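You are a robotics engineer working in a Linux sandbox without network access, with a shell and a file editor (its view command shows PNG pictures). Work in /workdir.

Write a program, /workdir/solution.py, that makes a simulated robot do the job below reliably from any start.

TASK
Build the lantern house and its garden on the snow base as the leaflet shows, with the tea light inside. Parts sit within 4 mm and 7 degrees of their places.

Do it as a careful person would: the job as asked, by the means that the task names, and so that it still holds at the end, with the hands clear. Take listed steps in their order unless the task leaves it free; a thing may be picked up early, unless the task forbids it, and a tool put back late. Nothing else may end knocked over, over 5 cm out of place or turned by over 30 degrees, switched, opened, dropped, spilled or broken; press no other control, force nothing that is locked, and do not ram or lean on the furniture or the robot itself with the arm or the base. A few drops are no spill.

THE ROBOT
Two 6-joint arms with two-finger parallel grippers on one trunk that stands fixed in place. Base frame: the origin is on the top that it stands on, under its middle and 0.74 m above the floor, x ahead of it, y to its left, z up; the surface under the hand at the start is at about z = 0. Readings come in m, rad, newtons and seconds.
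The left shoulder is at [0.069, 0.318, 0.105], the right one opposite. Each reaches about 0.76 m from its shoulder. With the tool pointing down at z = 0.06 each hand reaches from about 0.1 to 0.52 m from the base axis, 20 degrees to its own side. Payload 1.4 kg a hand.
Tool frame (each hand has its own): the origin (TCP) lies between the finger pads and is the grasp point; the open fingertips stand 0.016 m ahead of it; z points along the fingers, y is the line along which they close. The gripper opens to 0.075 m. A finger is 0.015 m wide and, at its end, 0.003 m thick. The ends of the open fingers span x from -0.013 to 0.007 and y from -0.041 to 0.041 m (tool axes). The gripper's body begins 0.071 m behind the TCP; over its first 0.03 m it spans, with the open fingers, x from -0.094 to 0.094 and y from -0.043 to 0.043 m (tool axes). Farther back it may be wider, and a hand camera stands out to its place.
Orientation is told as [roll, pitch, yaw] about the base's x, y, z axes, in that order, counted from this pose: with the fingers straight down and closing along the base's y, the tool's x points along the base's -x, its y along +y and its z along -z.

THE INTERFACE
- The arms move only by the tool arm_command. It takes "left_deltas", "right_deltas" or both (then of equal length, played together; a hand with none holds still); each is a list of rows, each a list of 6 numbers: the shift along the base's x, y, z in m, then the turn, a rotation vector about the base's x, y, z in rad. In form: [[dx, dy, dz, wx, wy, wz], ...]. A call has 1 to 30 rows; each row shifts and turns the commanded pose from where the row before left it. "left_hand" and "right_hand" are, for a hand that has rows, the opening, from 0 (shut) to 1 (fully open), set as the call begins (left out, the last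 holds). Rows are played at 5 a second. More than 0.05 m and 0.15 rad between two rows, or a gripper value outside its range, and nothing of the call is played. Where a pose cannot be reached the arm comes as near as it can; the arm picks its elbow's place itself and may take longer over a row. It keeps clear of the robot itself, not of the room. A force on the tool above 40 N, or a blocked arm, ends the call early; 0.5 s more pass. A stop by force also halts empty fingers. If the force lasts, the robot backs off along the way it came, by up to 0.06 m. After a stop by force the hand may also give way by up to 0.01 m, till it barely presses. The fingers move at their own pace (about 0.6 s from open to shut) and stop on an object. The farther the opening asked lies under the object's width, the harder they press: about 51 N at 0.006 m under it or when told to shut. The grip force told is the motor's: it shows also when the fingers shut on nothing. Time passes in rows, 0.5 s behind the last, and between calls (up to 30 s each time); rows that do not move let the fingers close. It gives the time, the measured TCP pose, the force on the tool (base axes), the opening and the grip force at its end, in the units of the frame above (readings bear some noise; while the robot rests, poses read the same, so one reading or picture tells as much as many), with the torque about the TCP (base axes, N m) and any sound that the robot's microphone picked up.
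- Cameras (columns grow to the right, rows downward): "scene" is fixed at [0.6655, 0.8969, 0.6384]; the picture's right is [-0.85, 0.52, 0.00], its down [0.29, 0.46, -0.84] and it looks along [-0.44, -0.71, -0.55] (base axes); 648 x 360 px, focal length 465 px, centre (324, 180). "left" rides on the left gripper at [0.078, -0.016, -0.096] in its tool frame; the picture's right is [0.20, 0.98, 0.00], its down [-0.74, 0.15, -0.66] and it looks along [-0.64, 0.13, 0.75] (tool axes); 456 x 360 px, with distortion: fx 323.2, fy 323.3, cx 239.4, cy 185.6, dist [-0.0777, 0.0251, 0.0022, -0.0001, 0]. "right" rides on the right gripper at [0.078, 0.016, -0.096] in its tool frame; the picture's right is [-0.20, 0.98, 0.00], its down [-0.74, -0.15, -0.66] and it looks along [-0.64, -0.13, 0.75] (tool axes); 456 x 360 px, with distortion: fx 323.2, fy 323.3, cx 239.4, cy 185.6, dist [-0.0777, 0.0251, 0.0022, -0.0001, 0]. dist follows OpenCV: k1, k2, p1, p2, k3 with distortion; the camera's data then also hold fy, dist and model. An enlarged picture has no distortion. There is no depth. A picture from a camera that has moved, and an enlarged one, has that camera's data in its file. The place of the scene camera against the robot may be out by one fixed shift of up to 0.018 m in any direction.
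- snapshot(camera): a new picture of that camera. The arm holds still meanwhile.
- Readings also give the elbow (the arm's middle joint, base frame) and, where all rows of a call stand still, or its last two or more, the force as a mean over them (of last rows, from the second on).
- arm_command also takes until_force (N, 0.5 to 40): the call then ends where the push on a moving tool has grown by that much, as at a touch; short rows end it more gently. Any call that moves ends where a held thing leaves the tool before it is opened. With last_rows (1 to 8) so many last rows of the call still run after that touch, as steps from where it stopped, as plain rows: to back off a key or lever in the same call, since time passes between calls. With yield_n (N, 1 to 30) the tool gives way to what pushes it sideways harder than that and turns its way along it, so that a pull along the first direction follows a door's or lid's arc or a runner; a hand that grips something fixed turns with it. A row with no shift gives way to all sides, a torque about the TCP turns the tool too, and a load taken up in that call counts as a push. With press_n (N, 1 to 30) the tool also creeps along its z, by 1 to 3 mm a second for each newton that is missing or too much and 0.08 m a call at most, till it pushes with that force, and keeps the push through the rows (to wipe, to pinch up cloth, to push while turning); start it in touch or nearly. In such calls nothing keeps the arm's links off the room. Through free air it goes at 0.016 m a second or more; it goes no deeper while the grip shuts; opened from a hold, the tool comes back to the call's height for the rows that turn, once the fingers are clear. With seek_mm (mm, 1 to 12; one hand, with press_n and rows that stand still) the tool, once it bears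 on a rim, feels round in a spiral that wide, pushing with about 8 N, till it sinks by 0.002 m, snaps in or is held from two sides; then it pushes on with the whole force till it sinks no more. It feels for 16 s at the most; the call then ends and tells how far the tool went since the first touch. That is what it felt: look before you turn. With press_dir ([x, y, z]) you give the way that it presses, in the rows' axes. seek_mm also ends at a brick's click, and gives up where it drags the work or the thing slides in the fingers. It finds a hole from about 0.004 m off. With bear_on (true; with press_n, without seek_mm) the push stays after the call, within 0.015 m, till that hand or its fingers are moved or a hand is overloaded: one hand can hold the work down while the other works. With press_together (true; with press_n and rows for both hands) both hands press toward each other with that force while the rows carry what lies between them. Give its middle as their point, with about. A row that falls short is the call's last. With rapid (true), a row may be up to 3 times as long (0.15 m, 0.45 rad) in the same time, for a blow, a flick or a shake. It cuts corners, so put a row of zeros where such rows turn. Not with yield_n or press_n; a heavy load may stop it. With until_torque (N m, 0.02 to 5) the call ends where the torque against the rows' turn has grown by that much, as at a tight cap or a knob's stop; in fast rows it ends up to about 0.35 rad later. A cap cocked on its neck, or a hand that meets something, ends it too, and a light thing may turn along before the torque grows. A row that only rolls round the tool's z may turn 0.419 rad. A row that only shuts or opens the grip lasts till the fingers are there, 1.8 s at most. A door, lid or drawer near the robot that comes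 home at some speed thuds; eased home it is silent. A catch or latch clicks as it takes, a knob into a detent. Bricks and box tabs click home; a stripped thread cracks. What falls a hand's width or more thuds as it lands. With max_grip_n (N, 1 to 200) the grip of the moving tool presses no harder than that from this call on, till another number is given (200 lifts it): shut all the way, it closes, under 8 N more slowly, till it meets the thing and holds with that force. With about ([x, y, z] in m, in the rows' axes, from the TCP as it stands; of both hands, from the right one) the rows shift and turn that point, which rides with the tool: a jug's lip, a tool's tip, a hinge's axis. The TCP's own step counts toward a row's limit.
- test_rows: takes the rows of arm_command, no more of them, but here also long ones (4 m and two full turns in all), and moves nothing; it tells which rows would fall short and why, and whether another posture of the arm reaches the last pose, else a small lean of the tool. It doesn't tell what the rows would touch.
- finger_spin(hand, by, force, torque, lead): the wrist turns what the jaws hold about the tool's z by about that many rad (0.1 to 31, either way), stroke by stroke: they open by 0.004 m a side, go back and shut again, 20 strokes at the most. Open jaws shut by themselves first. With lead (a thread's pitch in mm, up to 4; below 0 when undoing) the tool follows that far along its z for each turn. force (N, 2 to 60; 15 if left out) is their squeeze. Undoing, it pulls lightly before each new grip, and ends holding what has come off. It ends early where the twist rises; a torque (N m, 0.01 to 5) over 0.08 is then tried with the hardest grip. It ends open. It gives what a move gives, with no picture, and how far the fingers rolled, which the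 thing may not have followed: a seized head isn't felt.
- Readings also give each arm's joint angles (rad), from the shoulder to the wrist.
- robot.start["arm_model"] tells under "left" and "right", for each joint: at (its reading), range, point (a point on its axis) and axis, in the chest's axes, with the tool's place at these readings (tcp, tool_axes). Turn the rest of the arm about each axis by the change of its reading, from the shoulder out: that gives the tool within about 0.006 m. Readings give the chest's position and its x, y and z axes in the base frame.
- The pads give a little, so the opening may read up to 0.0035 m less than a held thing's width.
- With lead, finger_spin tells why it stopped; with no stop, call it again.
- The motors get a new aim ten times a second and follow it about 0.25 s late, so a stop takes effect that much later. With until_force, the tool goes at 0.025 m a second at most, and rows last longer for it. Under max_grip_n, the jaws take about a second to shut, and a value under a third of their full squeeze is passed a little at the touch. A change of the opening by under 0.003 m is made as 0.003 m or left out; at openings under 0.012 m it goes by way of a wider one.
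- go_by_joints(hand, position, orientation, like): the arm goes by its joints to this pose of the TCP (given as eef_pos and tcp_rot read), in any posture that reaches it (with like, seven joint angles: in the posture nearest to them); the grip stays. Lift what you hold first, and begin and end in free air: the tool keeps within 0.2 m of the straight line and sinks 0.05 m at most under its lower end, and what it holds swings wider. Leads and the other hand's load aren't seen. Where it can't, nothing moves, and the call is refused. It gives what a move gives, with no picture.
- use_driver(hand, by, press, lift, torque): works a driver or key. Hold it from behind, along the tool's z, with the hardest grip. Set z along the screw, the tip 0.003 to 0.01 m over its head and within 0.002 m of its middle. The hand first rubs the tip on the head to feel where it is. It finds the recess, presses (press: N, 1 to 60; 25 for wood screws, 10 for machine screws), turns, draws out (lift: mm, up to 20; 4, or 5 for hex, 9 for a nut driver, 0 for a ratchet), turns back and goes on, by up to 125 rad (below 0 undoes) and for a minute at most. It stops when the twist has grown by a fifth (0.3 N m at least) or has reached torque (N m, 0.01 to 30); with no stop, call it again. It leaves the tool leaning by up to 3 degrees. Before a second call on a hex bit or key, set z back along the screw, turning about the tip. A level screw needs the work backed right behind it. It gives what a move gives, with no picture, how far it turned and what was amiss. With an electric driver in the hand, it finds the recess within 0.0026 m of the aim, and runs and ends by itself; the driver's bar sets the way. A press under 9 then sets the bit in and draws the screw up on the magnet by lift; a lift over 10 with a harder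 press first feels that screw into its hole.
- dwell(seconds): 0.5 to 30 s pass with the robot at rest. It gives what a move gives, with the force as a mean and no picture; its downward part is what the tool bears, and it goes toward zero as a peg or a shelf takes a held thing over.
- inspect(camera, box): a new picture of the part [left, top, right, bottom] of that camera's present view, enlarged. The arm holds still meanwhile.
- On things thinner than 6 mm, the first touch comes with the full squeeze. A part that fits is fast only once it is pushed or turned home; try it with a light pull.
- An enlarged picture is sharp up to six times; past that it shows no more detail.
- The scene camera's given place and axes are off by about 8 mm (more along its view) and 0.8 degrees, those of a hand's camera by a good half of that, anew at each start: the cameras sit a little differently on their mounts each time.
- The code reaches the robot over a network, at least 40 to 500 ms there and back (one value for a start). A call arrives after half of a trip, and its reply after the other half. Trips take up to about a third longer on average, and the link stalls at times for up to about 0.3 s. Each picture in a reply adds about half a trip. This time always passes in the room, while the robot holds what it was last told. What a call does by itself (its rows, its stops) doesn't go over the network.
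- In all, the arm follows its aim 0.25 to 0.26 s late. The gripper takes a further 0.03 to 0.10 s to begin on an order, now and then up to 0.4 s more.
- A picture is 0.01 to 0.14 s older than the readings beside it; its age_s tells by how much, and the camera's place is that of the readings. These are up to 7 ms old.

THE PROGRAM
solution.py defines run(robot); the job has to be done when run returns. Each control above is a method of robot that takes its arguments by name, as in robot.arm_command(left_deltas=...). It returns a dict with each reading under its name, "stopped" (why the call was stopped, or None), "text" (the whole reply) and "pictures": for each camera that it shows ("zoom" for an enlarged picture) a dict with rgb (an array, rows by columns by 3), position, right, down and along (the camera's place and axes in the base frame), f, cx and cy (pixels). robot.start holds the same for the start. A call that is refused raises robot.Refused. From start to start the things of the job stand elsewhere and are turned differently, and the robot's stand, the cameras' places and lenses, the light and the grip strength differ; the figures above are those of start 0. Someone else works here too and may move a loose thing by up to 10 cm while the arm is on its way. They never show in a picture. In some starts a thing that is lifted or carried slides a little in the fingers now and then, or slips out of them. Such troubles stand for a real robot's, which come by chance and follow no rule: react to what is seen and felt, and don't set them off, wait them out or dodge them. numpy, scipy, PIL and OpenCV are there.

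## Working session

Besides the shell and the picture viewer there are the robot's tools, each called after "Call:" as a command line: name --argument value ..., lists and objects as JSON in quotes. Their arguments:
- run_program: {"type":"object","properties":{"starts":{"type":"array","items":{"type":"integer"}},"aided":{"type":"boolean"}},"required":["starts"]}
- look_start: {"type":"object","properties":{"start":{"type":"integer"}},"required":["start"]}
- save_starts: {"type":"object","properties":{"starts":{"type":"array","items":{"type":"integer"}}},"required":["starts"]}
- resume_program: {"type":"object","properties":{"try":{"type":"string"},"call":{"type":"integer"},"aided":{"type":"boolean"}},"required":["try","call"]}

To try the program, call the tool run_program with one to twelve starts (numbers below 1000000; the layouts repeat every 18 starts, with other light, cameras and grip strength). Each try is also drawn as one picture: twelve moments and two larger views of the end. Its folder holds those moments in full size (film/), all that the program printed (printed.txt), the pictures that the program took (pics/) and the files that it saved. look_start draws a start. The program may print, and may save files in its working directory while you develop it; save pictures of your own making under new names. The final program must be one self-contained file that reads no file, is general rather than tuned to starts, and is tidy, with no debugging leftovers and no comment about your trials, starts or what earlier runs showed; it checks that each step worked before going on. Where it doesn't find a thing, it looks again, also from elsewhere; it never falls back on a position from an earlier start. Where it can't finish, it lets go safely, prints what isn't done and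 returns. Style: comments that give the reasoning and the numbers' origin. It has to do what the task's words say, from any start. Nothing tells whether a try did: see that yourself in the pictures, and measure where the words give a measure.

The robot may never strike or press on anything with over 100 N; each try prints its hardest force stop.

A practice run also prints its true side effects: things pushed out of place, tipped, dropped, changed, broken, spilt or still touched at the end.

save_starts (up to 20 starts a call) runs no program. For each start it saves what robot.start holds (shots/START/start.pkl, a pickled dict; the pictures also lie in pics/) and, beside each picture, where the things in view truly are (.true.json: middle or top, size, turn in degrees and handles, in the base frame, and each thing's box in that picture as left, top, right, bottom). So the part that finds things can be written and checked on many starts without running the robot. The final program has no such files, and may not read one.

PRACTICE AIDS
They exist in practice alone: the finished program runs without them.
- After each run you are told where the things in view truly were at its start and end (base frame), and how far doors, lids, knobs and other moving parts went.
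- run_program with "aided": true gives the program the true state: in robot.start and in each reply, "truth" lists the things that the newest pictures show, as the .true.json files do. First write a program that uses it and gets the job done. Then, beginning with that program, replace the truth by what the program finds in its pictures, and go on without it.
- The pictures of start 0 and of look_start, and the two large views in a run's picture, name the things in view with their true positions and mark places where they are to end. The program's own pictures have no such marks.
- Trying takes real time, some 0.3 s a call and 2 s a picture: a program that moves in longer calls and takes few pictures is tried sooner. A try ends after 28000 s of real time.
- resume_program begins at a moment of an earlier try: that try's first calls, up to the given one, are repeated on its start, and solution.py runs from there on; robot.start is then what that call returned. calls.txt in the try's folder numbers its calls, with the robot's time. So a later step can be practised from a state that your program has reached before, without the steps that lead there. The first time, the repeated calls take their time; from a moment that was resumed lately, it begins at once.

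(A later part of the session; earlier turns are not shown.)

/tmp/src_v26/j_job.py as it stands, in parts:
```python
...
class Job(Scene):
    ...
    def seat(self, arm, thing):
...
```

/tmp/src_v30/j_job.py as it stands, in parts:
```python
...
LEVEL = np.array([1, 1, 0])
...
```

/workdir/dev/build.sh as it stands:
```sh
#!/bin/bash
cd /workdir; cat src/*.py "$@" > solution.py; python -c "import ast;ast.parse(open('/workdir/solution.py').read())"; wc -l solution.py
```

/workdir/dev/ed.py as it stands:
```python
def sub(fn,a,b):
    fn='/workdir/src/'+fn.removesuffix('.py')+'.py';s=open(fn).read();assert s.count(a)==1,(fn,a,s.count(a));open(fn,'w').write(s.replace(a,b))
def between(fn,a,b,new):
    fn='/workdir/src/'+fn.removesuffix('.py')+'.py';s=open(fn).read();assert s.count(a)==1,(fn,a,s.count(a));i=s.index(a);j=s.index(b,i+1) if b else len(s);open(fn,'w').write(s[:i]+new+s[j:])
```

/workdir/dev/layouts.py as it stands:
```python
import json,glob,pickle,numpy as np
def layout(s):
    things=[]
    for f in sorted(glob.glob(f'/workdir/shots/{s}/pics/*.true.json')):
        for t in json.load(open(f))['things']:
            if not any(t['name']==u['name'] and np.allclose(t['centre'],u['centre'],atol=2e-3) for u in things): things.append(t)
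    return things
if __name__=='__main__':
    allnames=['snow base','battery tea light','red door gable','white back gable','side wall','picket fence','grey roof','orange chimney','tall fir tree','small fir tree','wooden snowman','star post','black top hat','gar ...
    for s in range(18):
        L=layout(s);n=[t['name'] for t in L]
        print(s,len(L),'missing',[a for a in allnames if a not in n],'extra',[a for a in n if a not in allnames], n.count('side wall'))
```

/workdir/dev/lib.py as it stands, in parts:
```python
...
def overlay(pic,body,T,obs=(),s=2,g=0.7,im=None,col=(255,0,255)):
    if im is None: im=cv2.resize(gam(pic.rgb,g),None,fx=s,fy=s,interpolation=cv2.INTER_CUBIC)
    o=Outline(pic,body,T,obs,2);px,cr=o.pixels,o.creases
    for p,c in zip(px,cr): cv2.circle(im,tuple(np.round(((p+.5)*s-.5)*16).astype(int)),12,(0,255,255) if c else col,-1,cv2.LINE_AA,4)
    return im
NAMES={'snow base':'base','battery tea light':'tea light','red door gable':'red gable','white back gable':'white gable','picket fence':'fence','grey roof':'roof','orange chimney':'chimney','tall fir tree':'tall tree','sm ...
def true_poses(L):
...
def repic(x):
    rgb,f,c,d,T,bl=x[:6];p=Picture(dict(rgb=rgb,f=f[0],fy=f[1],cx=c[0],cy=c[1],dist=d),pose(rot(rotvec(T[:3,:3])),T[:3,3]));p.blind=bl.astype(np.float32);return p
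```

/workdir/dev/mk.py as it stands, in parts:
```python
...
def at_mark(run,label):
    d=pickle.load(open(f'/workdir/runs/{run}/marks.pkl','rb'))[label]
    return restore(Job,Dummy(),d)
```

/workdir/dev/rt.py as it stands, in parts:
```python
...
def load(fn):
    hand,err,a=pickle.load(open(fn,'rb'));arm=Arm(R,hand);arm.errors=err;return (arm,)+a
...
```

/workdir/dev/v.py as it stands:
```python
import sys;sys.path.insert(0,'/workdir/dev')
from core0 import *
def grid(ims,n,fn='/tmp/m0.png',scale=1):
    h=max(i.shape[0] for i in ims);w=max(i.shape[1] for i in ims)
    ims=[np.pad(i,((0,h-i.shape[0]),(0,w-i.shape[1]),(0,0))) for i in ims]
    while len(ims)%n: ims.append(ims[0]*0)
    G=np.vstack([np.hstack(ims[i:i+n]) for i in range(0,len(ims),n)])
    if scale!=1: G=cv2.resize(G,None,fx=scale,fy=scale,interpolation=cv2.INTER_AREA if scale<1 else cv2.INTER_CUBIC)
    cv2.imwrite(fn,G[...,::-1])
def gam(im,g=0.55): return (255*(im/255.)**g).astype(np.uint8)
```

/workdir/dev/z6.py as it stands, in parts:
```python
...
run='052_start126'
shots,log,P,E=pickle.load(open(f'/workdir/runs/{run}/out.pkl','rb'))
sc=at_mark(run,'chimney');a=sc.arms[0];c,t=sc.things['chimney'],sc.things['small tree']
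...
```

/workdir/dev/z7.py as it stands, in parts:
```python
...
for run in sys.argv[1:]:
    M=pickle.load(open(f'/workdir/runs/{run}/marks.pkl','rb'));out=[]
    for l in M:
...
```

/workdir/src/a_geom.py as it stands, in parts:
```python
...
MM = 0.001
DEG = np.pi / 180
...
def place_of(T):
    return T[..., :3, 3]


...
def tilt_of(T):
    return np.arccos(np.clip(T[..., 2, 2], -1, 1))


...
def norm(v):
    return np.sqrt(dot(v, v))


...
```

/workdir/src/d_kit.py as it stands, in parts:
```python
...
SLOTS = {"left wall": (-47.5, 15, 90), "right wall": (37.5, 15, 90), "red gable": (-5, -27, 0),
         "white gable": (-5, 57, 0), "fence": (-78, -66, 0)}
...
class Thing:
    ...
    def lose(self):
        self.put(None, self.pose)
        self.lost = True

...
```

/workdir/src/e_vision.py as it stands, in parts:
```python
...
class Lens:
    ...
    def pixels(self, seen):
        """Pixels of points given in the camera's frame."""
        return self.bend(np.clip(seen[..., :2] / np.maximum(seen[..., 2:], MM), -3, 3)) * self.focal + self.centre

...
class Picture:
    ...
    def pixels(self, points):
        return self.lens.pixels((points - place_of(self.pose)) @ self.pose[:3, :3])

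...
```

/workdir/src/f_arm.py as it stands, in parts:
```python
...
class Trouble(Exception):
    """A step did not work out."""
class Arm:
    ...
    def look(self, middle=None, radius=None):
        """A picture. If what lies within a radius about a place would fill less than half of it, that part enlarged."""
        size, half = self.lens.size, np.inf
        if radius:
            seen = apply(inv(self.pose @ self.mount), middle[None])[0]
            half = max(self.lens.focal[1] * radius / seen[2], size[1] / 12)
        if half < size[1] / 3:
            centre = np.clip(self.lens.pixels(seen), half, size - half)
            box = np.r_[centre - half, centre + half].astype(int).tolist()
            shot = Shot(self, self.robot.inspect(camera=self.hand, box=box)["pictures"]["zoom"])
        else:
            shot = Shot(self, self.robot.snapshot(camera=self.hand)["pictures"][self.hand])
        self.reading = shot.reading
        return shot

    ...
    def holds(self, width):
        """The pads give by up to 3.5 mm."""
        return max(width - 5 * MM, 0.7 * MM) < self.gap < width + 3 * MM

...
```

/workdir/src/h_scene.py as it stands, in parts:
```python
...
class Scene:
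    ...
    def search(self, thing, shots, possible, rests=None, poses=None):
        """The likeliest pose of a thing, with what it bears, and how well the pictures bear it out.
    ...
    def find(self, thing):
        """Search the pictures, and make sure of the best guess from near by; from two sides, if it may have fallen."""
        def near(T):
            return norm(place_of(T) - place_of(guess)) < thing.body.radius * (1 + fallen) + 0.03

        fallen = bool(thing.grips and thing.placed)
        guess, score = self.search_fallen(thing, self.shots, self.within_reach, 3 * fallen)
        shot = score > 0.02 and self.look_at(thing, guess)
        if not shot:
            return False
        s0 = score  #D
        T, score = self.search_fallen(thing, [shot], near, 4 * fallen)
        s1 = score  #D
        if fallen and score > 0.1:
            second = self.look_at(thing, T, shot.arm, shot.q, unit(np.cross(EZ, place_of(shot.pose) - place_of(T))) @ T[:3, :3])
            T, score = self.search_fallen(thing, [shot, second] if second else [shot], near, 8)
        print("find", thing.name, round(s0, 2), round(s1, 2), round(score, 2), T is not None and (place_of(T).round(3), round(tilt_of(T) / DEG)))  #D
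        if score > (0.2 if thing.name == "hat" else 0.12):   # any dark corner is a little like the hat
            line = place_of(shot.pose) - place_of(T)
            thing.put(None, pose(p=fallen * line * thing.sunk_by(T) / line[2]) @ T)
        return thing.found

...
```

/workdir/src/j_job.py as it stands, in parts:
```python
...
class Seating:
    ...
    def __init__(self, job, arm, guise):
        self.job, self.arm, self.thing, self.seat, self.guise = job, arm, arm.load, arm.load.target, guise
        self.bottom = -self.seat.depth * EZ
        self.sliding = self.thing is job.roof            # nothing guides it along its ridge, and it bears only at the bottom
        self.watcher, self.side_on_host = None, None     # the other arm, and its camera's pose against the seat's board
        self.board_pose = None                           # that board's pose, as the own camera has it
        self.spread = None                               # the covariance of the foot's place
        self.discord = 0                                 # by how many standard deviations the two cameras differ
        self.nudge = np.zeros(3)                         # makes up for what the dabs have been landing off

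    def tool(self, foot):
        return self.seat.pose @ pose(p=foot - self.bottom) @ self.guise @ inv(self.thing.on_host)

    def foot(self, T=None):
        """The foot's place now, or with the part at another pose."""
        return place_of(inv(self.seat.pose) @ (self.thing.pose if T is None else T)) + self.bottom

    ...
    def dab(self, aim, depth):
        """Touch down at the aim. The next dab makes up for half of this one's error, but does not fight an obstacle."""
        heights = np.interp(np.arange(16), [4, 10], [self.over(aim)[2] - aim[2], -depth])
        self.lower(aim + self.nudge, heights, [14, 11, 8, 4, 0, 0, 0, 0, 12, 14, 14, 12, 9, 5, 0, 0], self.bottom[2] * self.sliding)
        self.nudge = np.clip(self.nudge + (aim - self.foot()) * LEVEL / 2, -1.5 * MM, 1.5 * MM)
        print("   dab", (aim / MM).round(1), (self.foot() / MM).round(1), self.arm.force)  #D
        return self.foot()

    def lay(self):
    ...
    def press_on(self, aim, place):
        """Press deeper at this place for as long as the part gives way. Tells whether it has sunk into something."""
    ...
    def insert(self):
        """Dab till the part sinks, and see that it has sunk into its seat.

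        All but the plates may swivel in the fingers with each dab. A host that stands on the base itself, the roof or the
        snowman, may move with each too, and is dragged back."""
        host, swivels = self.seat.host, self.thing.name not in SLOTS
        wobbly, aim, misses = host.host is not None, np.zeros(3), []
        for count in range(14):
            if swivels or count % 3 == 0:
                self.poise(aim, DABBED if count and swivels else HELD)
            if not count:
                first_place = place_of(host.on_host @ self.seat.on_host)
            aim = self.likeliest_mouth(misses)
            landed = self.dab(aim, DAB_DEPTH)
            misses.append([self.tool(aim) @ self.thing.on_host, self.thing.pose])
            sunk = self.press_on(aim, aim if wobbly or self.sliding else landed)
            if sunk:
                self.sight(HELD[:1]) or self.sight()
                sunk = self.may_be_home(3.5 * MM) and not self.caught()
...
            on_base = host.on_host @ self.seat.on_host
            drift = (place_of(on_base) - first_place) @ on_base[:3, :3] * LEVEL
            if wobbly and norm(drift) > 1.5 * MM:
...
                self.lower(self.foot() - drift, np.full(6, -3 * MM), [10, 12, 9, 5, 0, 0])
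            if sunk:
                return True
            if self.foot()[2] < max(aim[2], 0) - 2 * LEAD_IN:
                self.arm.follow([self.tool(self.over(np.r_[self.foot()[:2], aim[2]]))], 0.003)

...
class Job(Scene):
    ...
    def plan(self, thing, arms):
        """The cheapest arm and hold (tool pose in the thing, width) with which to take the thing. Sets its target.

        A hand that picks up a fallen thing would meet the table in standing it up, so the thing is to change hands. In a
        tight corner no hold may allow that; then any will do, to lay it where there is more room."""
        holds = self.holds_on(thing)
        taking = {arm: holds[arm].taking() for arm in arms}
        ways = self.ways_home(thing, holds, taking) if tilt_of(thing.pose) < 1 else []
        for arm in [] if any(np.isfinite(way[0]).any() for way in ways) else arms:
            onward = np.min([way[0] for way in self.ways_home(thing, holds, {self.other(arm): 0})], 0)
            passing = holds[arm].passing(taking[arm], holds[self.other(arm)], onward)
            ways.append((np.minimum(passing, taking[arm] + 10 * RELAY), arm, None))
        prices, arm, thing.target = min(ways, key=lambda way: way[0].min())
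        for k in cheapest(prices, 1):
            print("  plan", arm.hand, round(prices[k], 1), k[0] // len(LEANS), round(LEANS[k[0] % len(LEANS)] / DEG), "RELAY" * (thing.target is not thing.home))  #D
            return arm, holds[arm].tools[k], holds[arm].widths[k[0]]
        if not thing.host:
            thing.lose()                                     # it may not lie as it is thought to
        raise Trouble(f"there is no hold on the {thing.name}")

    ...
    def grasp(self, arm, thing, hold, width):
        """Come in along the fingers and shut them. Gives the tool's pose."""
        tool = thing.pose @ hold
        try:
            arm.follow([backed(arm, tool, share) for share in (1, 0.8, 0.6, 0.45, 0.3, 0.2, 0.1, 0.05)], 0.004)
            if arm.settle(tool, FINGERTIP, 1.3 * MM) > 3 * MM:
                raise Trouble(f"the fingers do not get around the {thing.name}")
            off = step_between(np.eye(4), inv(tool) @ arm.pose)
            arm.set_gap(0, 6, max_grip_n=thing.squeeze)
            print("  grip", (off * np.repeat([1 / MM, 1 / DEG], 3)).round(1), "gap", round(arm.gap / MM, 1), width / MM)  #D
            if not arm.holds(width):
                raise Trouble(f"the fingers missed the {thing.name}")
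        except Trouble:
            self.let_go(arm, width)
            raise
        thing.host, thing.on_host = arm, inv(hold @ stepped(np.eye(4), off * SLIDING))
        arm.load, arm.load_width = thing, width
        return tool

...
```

```bash
cd /workdir; awk '/mark over hat/,/mark end/' runs/053_start144/log.txt | grep -v "track\|fused" | cut -c1-130 | tail -18; grep "find hat" runs/0{40,48,52,53}_*/log.txt | cut -c6-100; cat runs/0{40,48,52,53}_*/log.txt | awk '/^  plan/{p=1;n++;next} p&&/track/&&!/rack |block|base/{print $0;p=0} /grip/{p=0}' | sed 's/WIDE//' | python -c "
import sys,re,numpy as np,collections
D=collections.defaultdict(list)
for l in sys.stdin:
    m=re.match(r'\s*track . ([a-z ]+?)\s+([\d.]+) ',l);D[m[1]].append(float(m[2]))
for k,v in D.items(): print(k,len(v),np.sort(v)[:12],np.median(v))"
```

```text
   = foot [ 3.  -0.7  4.3] true-est [-1.  0. -0.] tilt 2 1.9
   dab [-1.6  1.7  0.2] [-1.2  0.4  0.2] [0.2 0.3 3.6]
   = foot [-1.   1.9  3.8] true-est [-0. -1.  0.] tilt 4 0.7
   dab [0.4 2.5 0.2] [0.8 1.3 0.5] [0.  0.6 2.9]
   = foot [1.1 3.  4. ] true-est [-0.  1.  0.] tilt 3 0.4
   dab [-0.3  3.5  0.1] [-0.2  2.3  0.1] [ 0.  -0.2  2.7]
   = foot [0.7 4.4 3.6] true-est [-1. -0. -0.] tilt 3 1.1
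   dab [1.8 0.6 0.2] [ 1.6 -0.4  0.5] [ 0.1 -0.7  3.4]
   = foot [2.2 1.2 4. ] true-est [-1.  0.  0.] tilt 2 0.3
   dab [-1.3 -1.4 -0. ] [-0.6  3.2 -5.8] [-0.4  0.9  0.5]
     on [-1.  -1.1 -9.4] [-0.9  0.3  2.5]
     on [-1.4 -1.4 -9.4] [ 0.5 -0.5  2.1]
   = foot [-0.5  0.  -9.3] true-est [-1. -0.  1.] tilt 2 0.1
   home True [-0.5  0.  -0.3] [ 0.5 -0.5  2.1]
   = foot [-0.3  0.  -8.8] true-est [ 0. -1.  0.] tilt 2 1.3
   sits True [-0.1  0.4  0.2 -0.6 -0.5  0. ]
  TRUE [-0. -1.  0.] foot 0.076 tilt 2 yaw 136 base [0.28, 0.32] 131.0
# mark end 594 309 497
040_start101/log.txt:find hat 0.4 0.4 0.4 (array([ 0.096, -0.007, -0.   ]), 0)
040_start54/log.txt:find hat 0.35 0.4 0.4 (array([0.273, 0.14 , 0.   ]), 0)
040_start90/log.txt:find hat 0.38 0.41 0.41 (array([ 0.266,  0.139, -0.   ]), 0)
040_start92/log.txt:find hat 0.31 0.39 0.39 (array([ 0.084, -0.051, -0.   ]), 0)
040_start95/log.txt:find hat 0.21 0.42 0.42 (array([ 0.181,  0.23 , -0.   ]), 0)
040_start99/log.txt:find hat 0.25 0.01 0.01 (array([ 0.088, -0.75 ,  0.014]), 105)
040_start99/log.txt:find hat 0.22 0.39 0.39 (array([ 0.232, -0.347,  0.   ]), 0)
048_start109/log.txt:find hat 0.35 0.43 0.43 (array([ 0.185, -0.504,  0.001]), 0)
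048_start111/log.txt:find hat 0.3 0.36 0.36 (array([ 0.413, -0.285, -0.   ]), 0)
048_start112/log.txt:find hat 0.1 0.04 0.04 (array([ 0.044, -0.806,  0.014]), 105)
048_start112/log.txt:find hat 0.1 0.06 0.06 (array([ 0.037, -0.813,  0.014]), 105)
048_start112/log.txt:find hat 0.05 0.09 0.09 (array([ 0.066, -0.712,  0.013]), 105)
048_start112/log.txt:find hat 0.1 0 0 False
048_start112/log.txt:find hat 0.06 0.06 0.06 (array([-0.07 ,  0.804,  0.014]), 105)
048_start112/log.txt:find hat 0.06 0.13 0.13 (array([-0.032, -0.775,  0.013]), 105)
048_start114/log.txt:find hat 0.44 0.4 0.4 (array([ 0.286, -0.226, -0.   ]), 0)
048_start115/log.txt:find hat 0.27 0.03 0.03 (array([ 0.052, -0.804,  0.014]), 105)
048_start115/log.txt:find hat 0.24 0.42 0.42 (array([ 0.206, -0.351, -0.   ]), 0)
048_start121/log.txt:find hat 0.26 0.41 0.41 (array([ 0.312, -0.183, -0.   ]), 0)
052_start126/log.txt:find hat 0.31 0.38 0.38 (array([ 0.267,  0.138, -0.   ]), 0)
052_start128/log.txt:find hat 0.23 0.39 0.39 (array([ 0.085, -0.05 ,  0.001]), 0)
052_start131/log.txt:find hat 0.2 0.38 0.38 (array([ 0.18,  0.23, -0.  ]), 0)
052_start132/log.txt:find hat 0.33 0.41 0.41 (array([ 0.286, -0.225, -0.   ]), 0)
052_start137/log.txt:find hat 0.32 0.36 0.36 (array([ 0.096, -0.009, -0.   ]), 0)
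052_start139/log.txt:find hat 0.23 0.37 0.37 (array([ 0.312, -0.186, -0.   ]), 0)
053_start144/log.txt:find hat 0.39 0.37 0.37 (array([ 0.27 ,  0.141, -0.   ]), 0)
053_start146/log.txt:find hat 0.33 0.36 0.36 (array([ 0.086, -0.052,  0.   ]), 0)
053_start150/log.txt:find hat 0.51 0.37 0.37 (array([ 0.287, -0.225, -0.001]), 0)
053_start153/log.txt:find hat 0.25 0.38 0.38 (array([ 0.228, -0.353,  0.018]), 180)
053_start153/log.txt:find hat 0.48 0.41 0.51 (array([ 0.263, -0.419,  0.003]), 0)
053_start155/log.txt:find hat 0.45 0.36 0.36 (array([ 0.096, -0.007, -0.001]), 0)
053_start164/log.txt:find hat 0.28 0.32 0.32 (array([ 0.085, -0.05 ,  0.001]), 0)
```

```bash
cd /workdir; cat runs/0{40,48,52,53}_*/log.txt | awk '/^  plan/{n++; p=(last!="plan1"); last=(p?"plan1":"plan2");next} /grip|trying/{last=""} p&&/track/&&!/ rack |block|base/{print $0;p=0} /grip/{p=0}' | sed 's/WIDE//' | python -c "
import sys,re,numpy as np,collections
D=collections.defaultdict(list)
for l in sys.stdin:
    m=re.match(r'\s*track . ([a-z ]+?)\s+([\d.]+) ',l);D[m[1]].append(float(m[2]))
for k,v in D.items(): print(k,len(v),np.sort(v)[:10],np.median(v))"; grep -h "^find" runs/053_start153/log.txt; cd dev; cat > z8.py <<'E'
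from lib import *; from mk import *
run='053_start153'
shots,log,P,E=pickle.load(open(f'/workdir/runs/{run}/out.pkl','rb'))
calls=[i for i,x in enumerate(log,1) if x[0] in('snapshot','inspect')]
sc=at_mark(run,'tea light');h=sc.things['hat'];T0=h.pose
n=pickle.load(open(f'/workdir/runs/{run}/marks.pkl','rb'))['tea light']['n']
k=[k for k,c in enumerate(calls) if c<=n][-1];p=repic(shots[k]);p.robot_lumps=[];print(calls[k])
h.lost=True
for i in range(8):
    T,s=sc.search(h,[p],lambda T:norm(place_of(T)-place_of(T0))<0.05);print(place_of(T),round(tilt_of(T)/DEG),round(s,2))
    if i==0 or tilt_of(T)<1: Tb=T
ims=[overlay(p,h.body,X,s=3) for X in (T0,Tb)];c=(p.pixels(place_of(T0)[None])[0]*3).astype(int)
grid([im[max(0,c[1]-200):c[1]+200,max(0,c[0]-200):c[0]+200] for im in ims],2)
E
OMP_NUM_THREADS=1 python z8.py
```

```text
tea light 26 [0.53 0.67 0.7  0.71 0.72 0.73 0.76 0.77 0.78 0.78] 0.79
left wall 24 [0.6  0.61 0.61 0.62 0.67 0.7  0.72 0.73 0.77 0.82] 0.85
right wall 24 [0.62 0.69 0.79 0.81 0.81 0.83 0.86 0.93 0.95 0.95] 0.965
red gable 24 [0.67 0.76 0.78 0.81 0.81 0.82 0.83 0.86 0.87 0.87] 0.9
white gable 24 [0.74 0.77 0.79 0.8  0.81 0.9  0.92 0.94 0.94 0.95] 0.955
roof 27 [0.08 0.81 0.87 0.89 0.9  0.91 0.91 0.92 0.92 0.93] 0.94
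chimney 38 [0.69 0.71 0.74 0.75 0.76 0.77 0.78 0.78 0.79 0.79] 0.83
tall tree 23 [0.73 0.85 0.87 0.87 0.87 0.88 0.88 0.88 0.89 0.9 ] 0.9
small tree 27 [0.   0.77 0.78 0.78 0.79 0.81 0.82 0.82 0.83 0.83] 0.85
star 23 [0.73 0.78 0.78 0.79 0.79 0.8  0.8  0.81 0.81 0.83] 0.84
snowman 27 [0.73 0.74 0.75 0.75 0.77 0.78 0.78 0.79 0.79 0.8 ] 0.82
fence 29 [0.66 0.72 0.75 0.78 0.78 0.79 0.79 0.8  0.81 0.81] 0.84
hat 27 [0.47 0.48 0.51 0.51 0.53 0.7  0.84 0.84 0.85 0.86] 0.88
find rack 0.14 0.16 0.16 (array([0.346, 0.257, 0.   ]), 0)
find garden block 0.22 0.15 0.15 (array([ 0.423, -0.246,  0.   ]), 2)
find roof 0.26 0.44 0.44 (array([ 0.482,  0.043, -0.001]), 0)
find tall tree 0.27 0.34 0.34 (array([ 0.389, -0.38 , -0.001]), 0)
find small tree 0.17 0.31 0.31 (array([ 0.465, -0.384, -0.001]), 0)
find tea light 0.24 0.47 0.47 (array([ 0.305, -0.378, -0.   ]), 0)
find snowman 0.16 0.28 0.28 (array([ 0.153, -0.183,  0.001]), 1)
find chimney 0.23 0.32 0.32 (array([ 0.162, -0.058, -0.001]), 1)
find hat 0.25 0.38 0.38 (array([ 0.228, -0.353,  0.018]), 180)
find hat 0.48 0.41 0.51 (array([ 0.263, -0.419,  0.003]), 0)
56
[ 0.2295 -0.3524 -0.0001] 0 0.37
[ 0.2295 -0.3524  0.0001] 0 0.36
[ 0.2295 -0.3524 -0.    ] 0 0.37
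[ 0.2284 -0.3527  0.018 ] 180 0.38
[ 0.2295 -0.3524 -0.0002] 0 0.38
[ 0.2295 -0.3524 -0.    ] 0 0.37
[ 0.2295 -0.3524 -0.0002] 0 0.38
[ 0.2295 -0.3524 -0.    ] 0 0.37
```

View /tmp/m0.png

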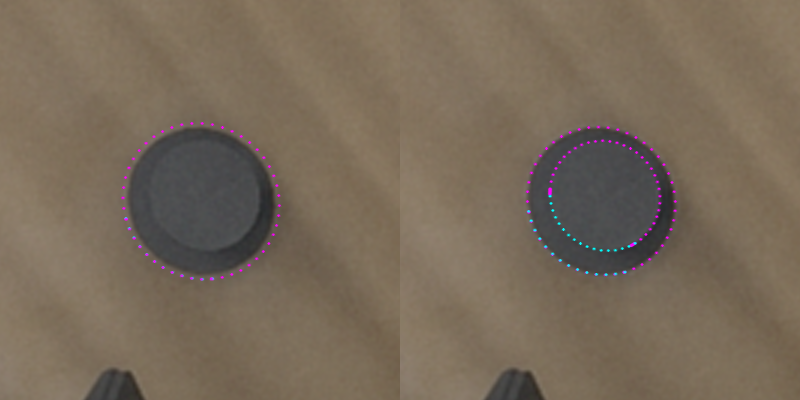

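```bash
cd /workdir/dev; python - <<'E'
from ed import *
sub('h_scene','''make sure of the best guess from near by; from two sides, if it may have fallen."""''','''make sure of the best guess from near by; from two sides, if it may not be upright."""''')
sub('h_scene','''        if fallen and score > 0.1:
''','''        if score > 0.1 and (fallen or tilt_of(T) > 1):
''')
sub('h_scene','''[shot, second] if second else [shot], near, 8)''','''[shot, second] if second else [shot], near, 8 * fallen)''')
sub('j_job','''            if not arm.holds(width):
                raise Trouble(f"the fingers missed the {thing.name}")
''','''            if not arm.holds(width):
                if not thing.host:
                    thing.lose()                             # it may not lie as it is thought to
                raise Trouble(f"the fingers missed the {thing.name}")
''')
sub('j_job','''        if not thing.host:
            thing.lose()                                     # it may not lie as it is thought to
        raise Trouble(f"there is no hold''','''        if not thing.host:
            thing.lose()                                     # it may not lie as it is thought to
        raise Trouble(f"there is no hold''')
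sub('j_job','''        self.watcher, self.side_on_host = None, None ''','''        self.wobbly = bool(self.seat.host and self.seat.host.host)   # the roof and the snowman may move along with a dab
        self.watcher, self.side_on_host = None, None ''')
sub('j_job','''        """Touch down at the aim. The next dab makes up for half of this one's error, but does not fight an obstacle."""
''','''        """Touch down at the aim, and give the place where the foot ended on its host.

        The next dab makes up for half of this one's error, but does not fight an obstacle."""
''')
sub('j_job','''        self.nudge = np.clip(self.nudge + (aim - self.foot()) * LEVEL / 2, -1.5 * MM, 1.5 * MM)
''','''        landed = np.r_[aim[:2], self.foot()[2]] if self.wobbly else self.foot()
        self.nudge = np.clip(self.nudge + (aim - landed) * LEVEL / 2, -1.5 * MM, 1.5 * MM)
''')
sub('j_job','''self.arm.force)  #D
        return self.foot()
''','''self.arm.force)  #D
        return landed
''')
sub('j_job','''        All but the plates may swivel in the fingers with each dab. A host that stands on the base itself, the roof or the
        snowman, may move with each too, and is dragged back."""
        host, swivels = self.seat.host, self.thing.name not in SLOTS
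        wobbly, aim, misses = host.host is not None, np.zeros(3), []
''','''        All but the plates may swivel in the fingers with each dab. A host that has moved along is dragged back."""
        host, swivels = self.seat.host, self.thing.name not in SLOTS
        aim, misses = np.zeros(3), []
''')
sub('j_job','''            misses.append([self.tool(aim) @ self.thing.on_host, self.thing.pose])
            sunk = self.press_on(aim, aim if wobbly or self.sliding else landed)
''','''            misses.append([self.tool(place) @ self.thing.on_host for place in (aim, landed)])
            sunk = self.press_on(aim, aim if self.sliding else landed)
''')
sub('j_job','''            if wobbly and norm(drift) > 1.5 * MM:''','''            if self.wobbly and norm(drift) > 1.5 * MM:''')
E
grep -n "self.tool(place) @" -B8 -A18 ../src/j_job.py | head -50; cat e10.py
```

```text
216-        aim, misses = np.zeros(3), []
217-        for count in range(14):
218-            if swivels or count % 3 == 0:
219-                self.poise(aim, DABBED if count and swivels else HELD)
220-            if not count:
221-                first_place = place_of(host.on_host @ self.seat.on_host)
222-            aim = self.likeliest_mouth(misses)
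223-            landed = self.dab(aim, DAB_DEPTH)
224:            misses.append([self.tool(place) @ self.thing.on_host for place in (aim, landed)])
225-            sunk = self.press_on(aim, aim if self.sliding else landed)
226-            if sunk:
227-                self.sight(HELD[:1]) or self.sight()
228-                sunk = self.may_be_home(3.5 * MM) and not self.caught()
229-                print("   home", sunk, ((self.foot() - self.bottom) / MM).round(1), self.arm.force)  #D
230-            on_base = host.on_host @ self.seat.on_host
231-            drift = (place_of(on_base) - first_place) @ on_base[:3, :3] * LEVEL
232-            if self.wobbly and norm(drift) > 1.5 * MM:
233-                print("     back", (drift / MM).round(1))  #D
234-                self.lower(self.foot() - drift, np.full(6, -3 * MM), [10, 12, 9, 5, 0, 0])
235-            if sunk:
236-                return True
237-            if self.foot()[2] < max(aim[2], 0) - 2 * LEAD_IN:
238-                self.arm.follow([self.tool(self.over(np.r_[self.foot()[:2], aim[2]]))], 0.003)
239-
240-    def sits(self):
241-        """Whether the part, once let go, is on its seat, with a margin against the 4 mm and 7 degrees allowed.
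242-
DROP={}
_play=Arm.play
def _dropping(arm,path,rest=1):
    if arm.load and DROP.pop(arm.load.name,None):
        k=max(1,int(len(path)*RANDOM.uniform(0.05,0.6)))
        _play(arm,path[:k],0);print('DROP',arm.load.name,place_of(arm.load.pose).round(3),arm.robot.n)
        arm.set_gap(arm.gap+0.01,2);arm.set_gap(0,4)
        raise Trouble('emulated slip')
    _play(arm,path,rest)
Arm.play=_dropping
GO_ON=True
def body(sc):
    if not sc.base.found: sc.survey()
    rng=np.random.default_rng(int(abs(sc.robot.start['right_eef_pos'][0])*1e4+sc.robot.start['pictures']['left']['rgb'].sum()%1000))
    lying=[t.name for t in sc.parts if tilt_of(t.pose)>1]
    names=lying+list(rng.permutation(['tea light','left wall','red gable','star','tall tree','small tree','snowman','fence'])[:2 if lying else 3])
    for n in dict.fromkeys(names):
        t=sc.things[n]
        if n not in lying: DROP[n]=True
        mark(sc,n)
        try: sc.install(t);sc.robot.judge(sc,t);sc.undone.remove(t)
        except Trouble as e: print('TROUBLE',e);sc.retire()
    print('END')
def run(robot): harness(robot,body)
```

```bash
cd /workdir && dev/build.sh dev/common.py dev/e7.py && python -m py_compile solution.py && wc -l solution.py src/*.py && cat dev/final.sh && cat dev/e7.py && (python -m pyflakes solution.py 2>&1 | head -20)
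```

```text
2645 solution.py
  2645 solution.py
    12 src/0_head.py
   140 src/a_geom.py
    68 src/b_kin.py
   236 src/c_solid.py
   239 src/d_kit.py
    60 src/d_tool.py
   283 src/e_vision.py
   238 src/f_arm.py
   152 src/g_plan.py
   361 src/h_scene.py
   142 src/i_grasp.py
   612 src/j_job.py
  5188 total
#!/bin/bash
cd /workdir; cat src/*.py | grep -v '#D$' > solution.py; python -c "import ast;ast.parse(open('/workdir/solution.py').read())"; wc -l solution.py
def body(sc):
    if 'BLOB' in globals():
        for t in sc.parts:
            if t not in sc.undone: print(t.name,end='');sc.robot.judge(sc,t)
    sc.build();sc.retire();print('BUILT')
def run(robot): harness(robot,body)
GO_ON=True
python3.13: No module named pyflakes
```

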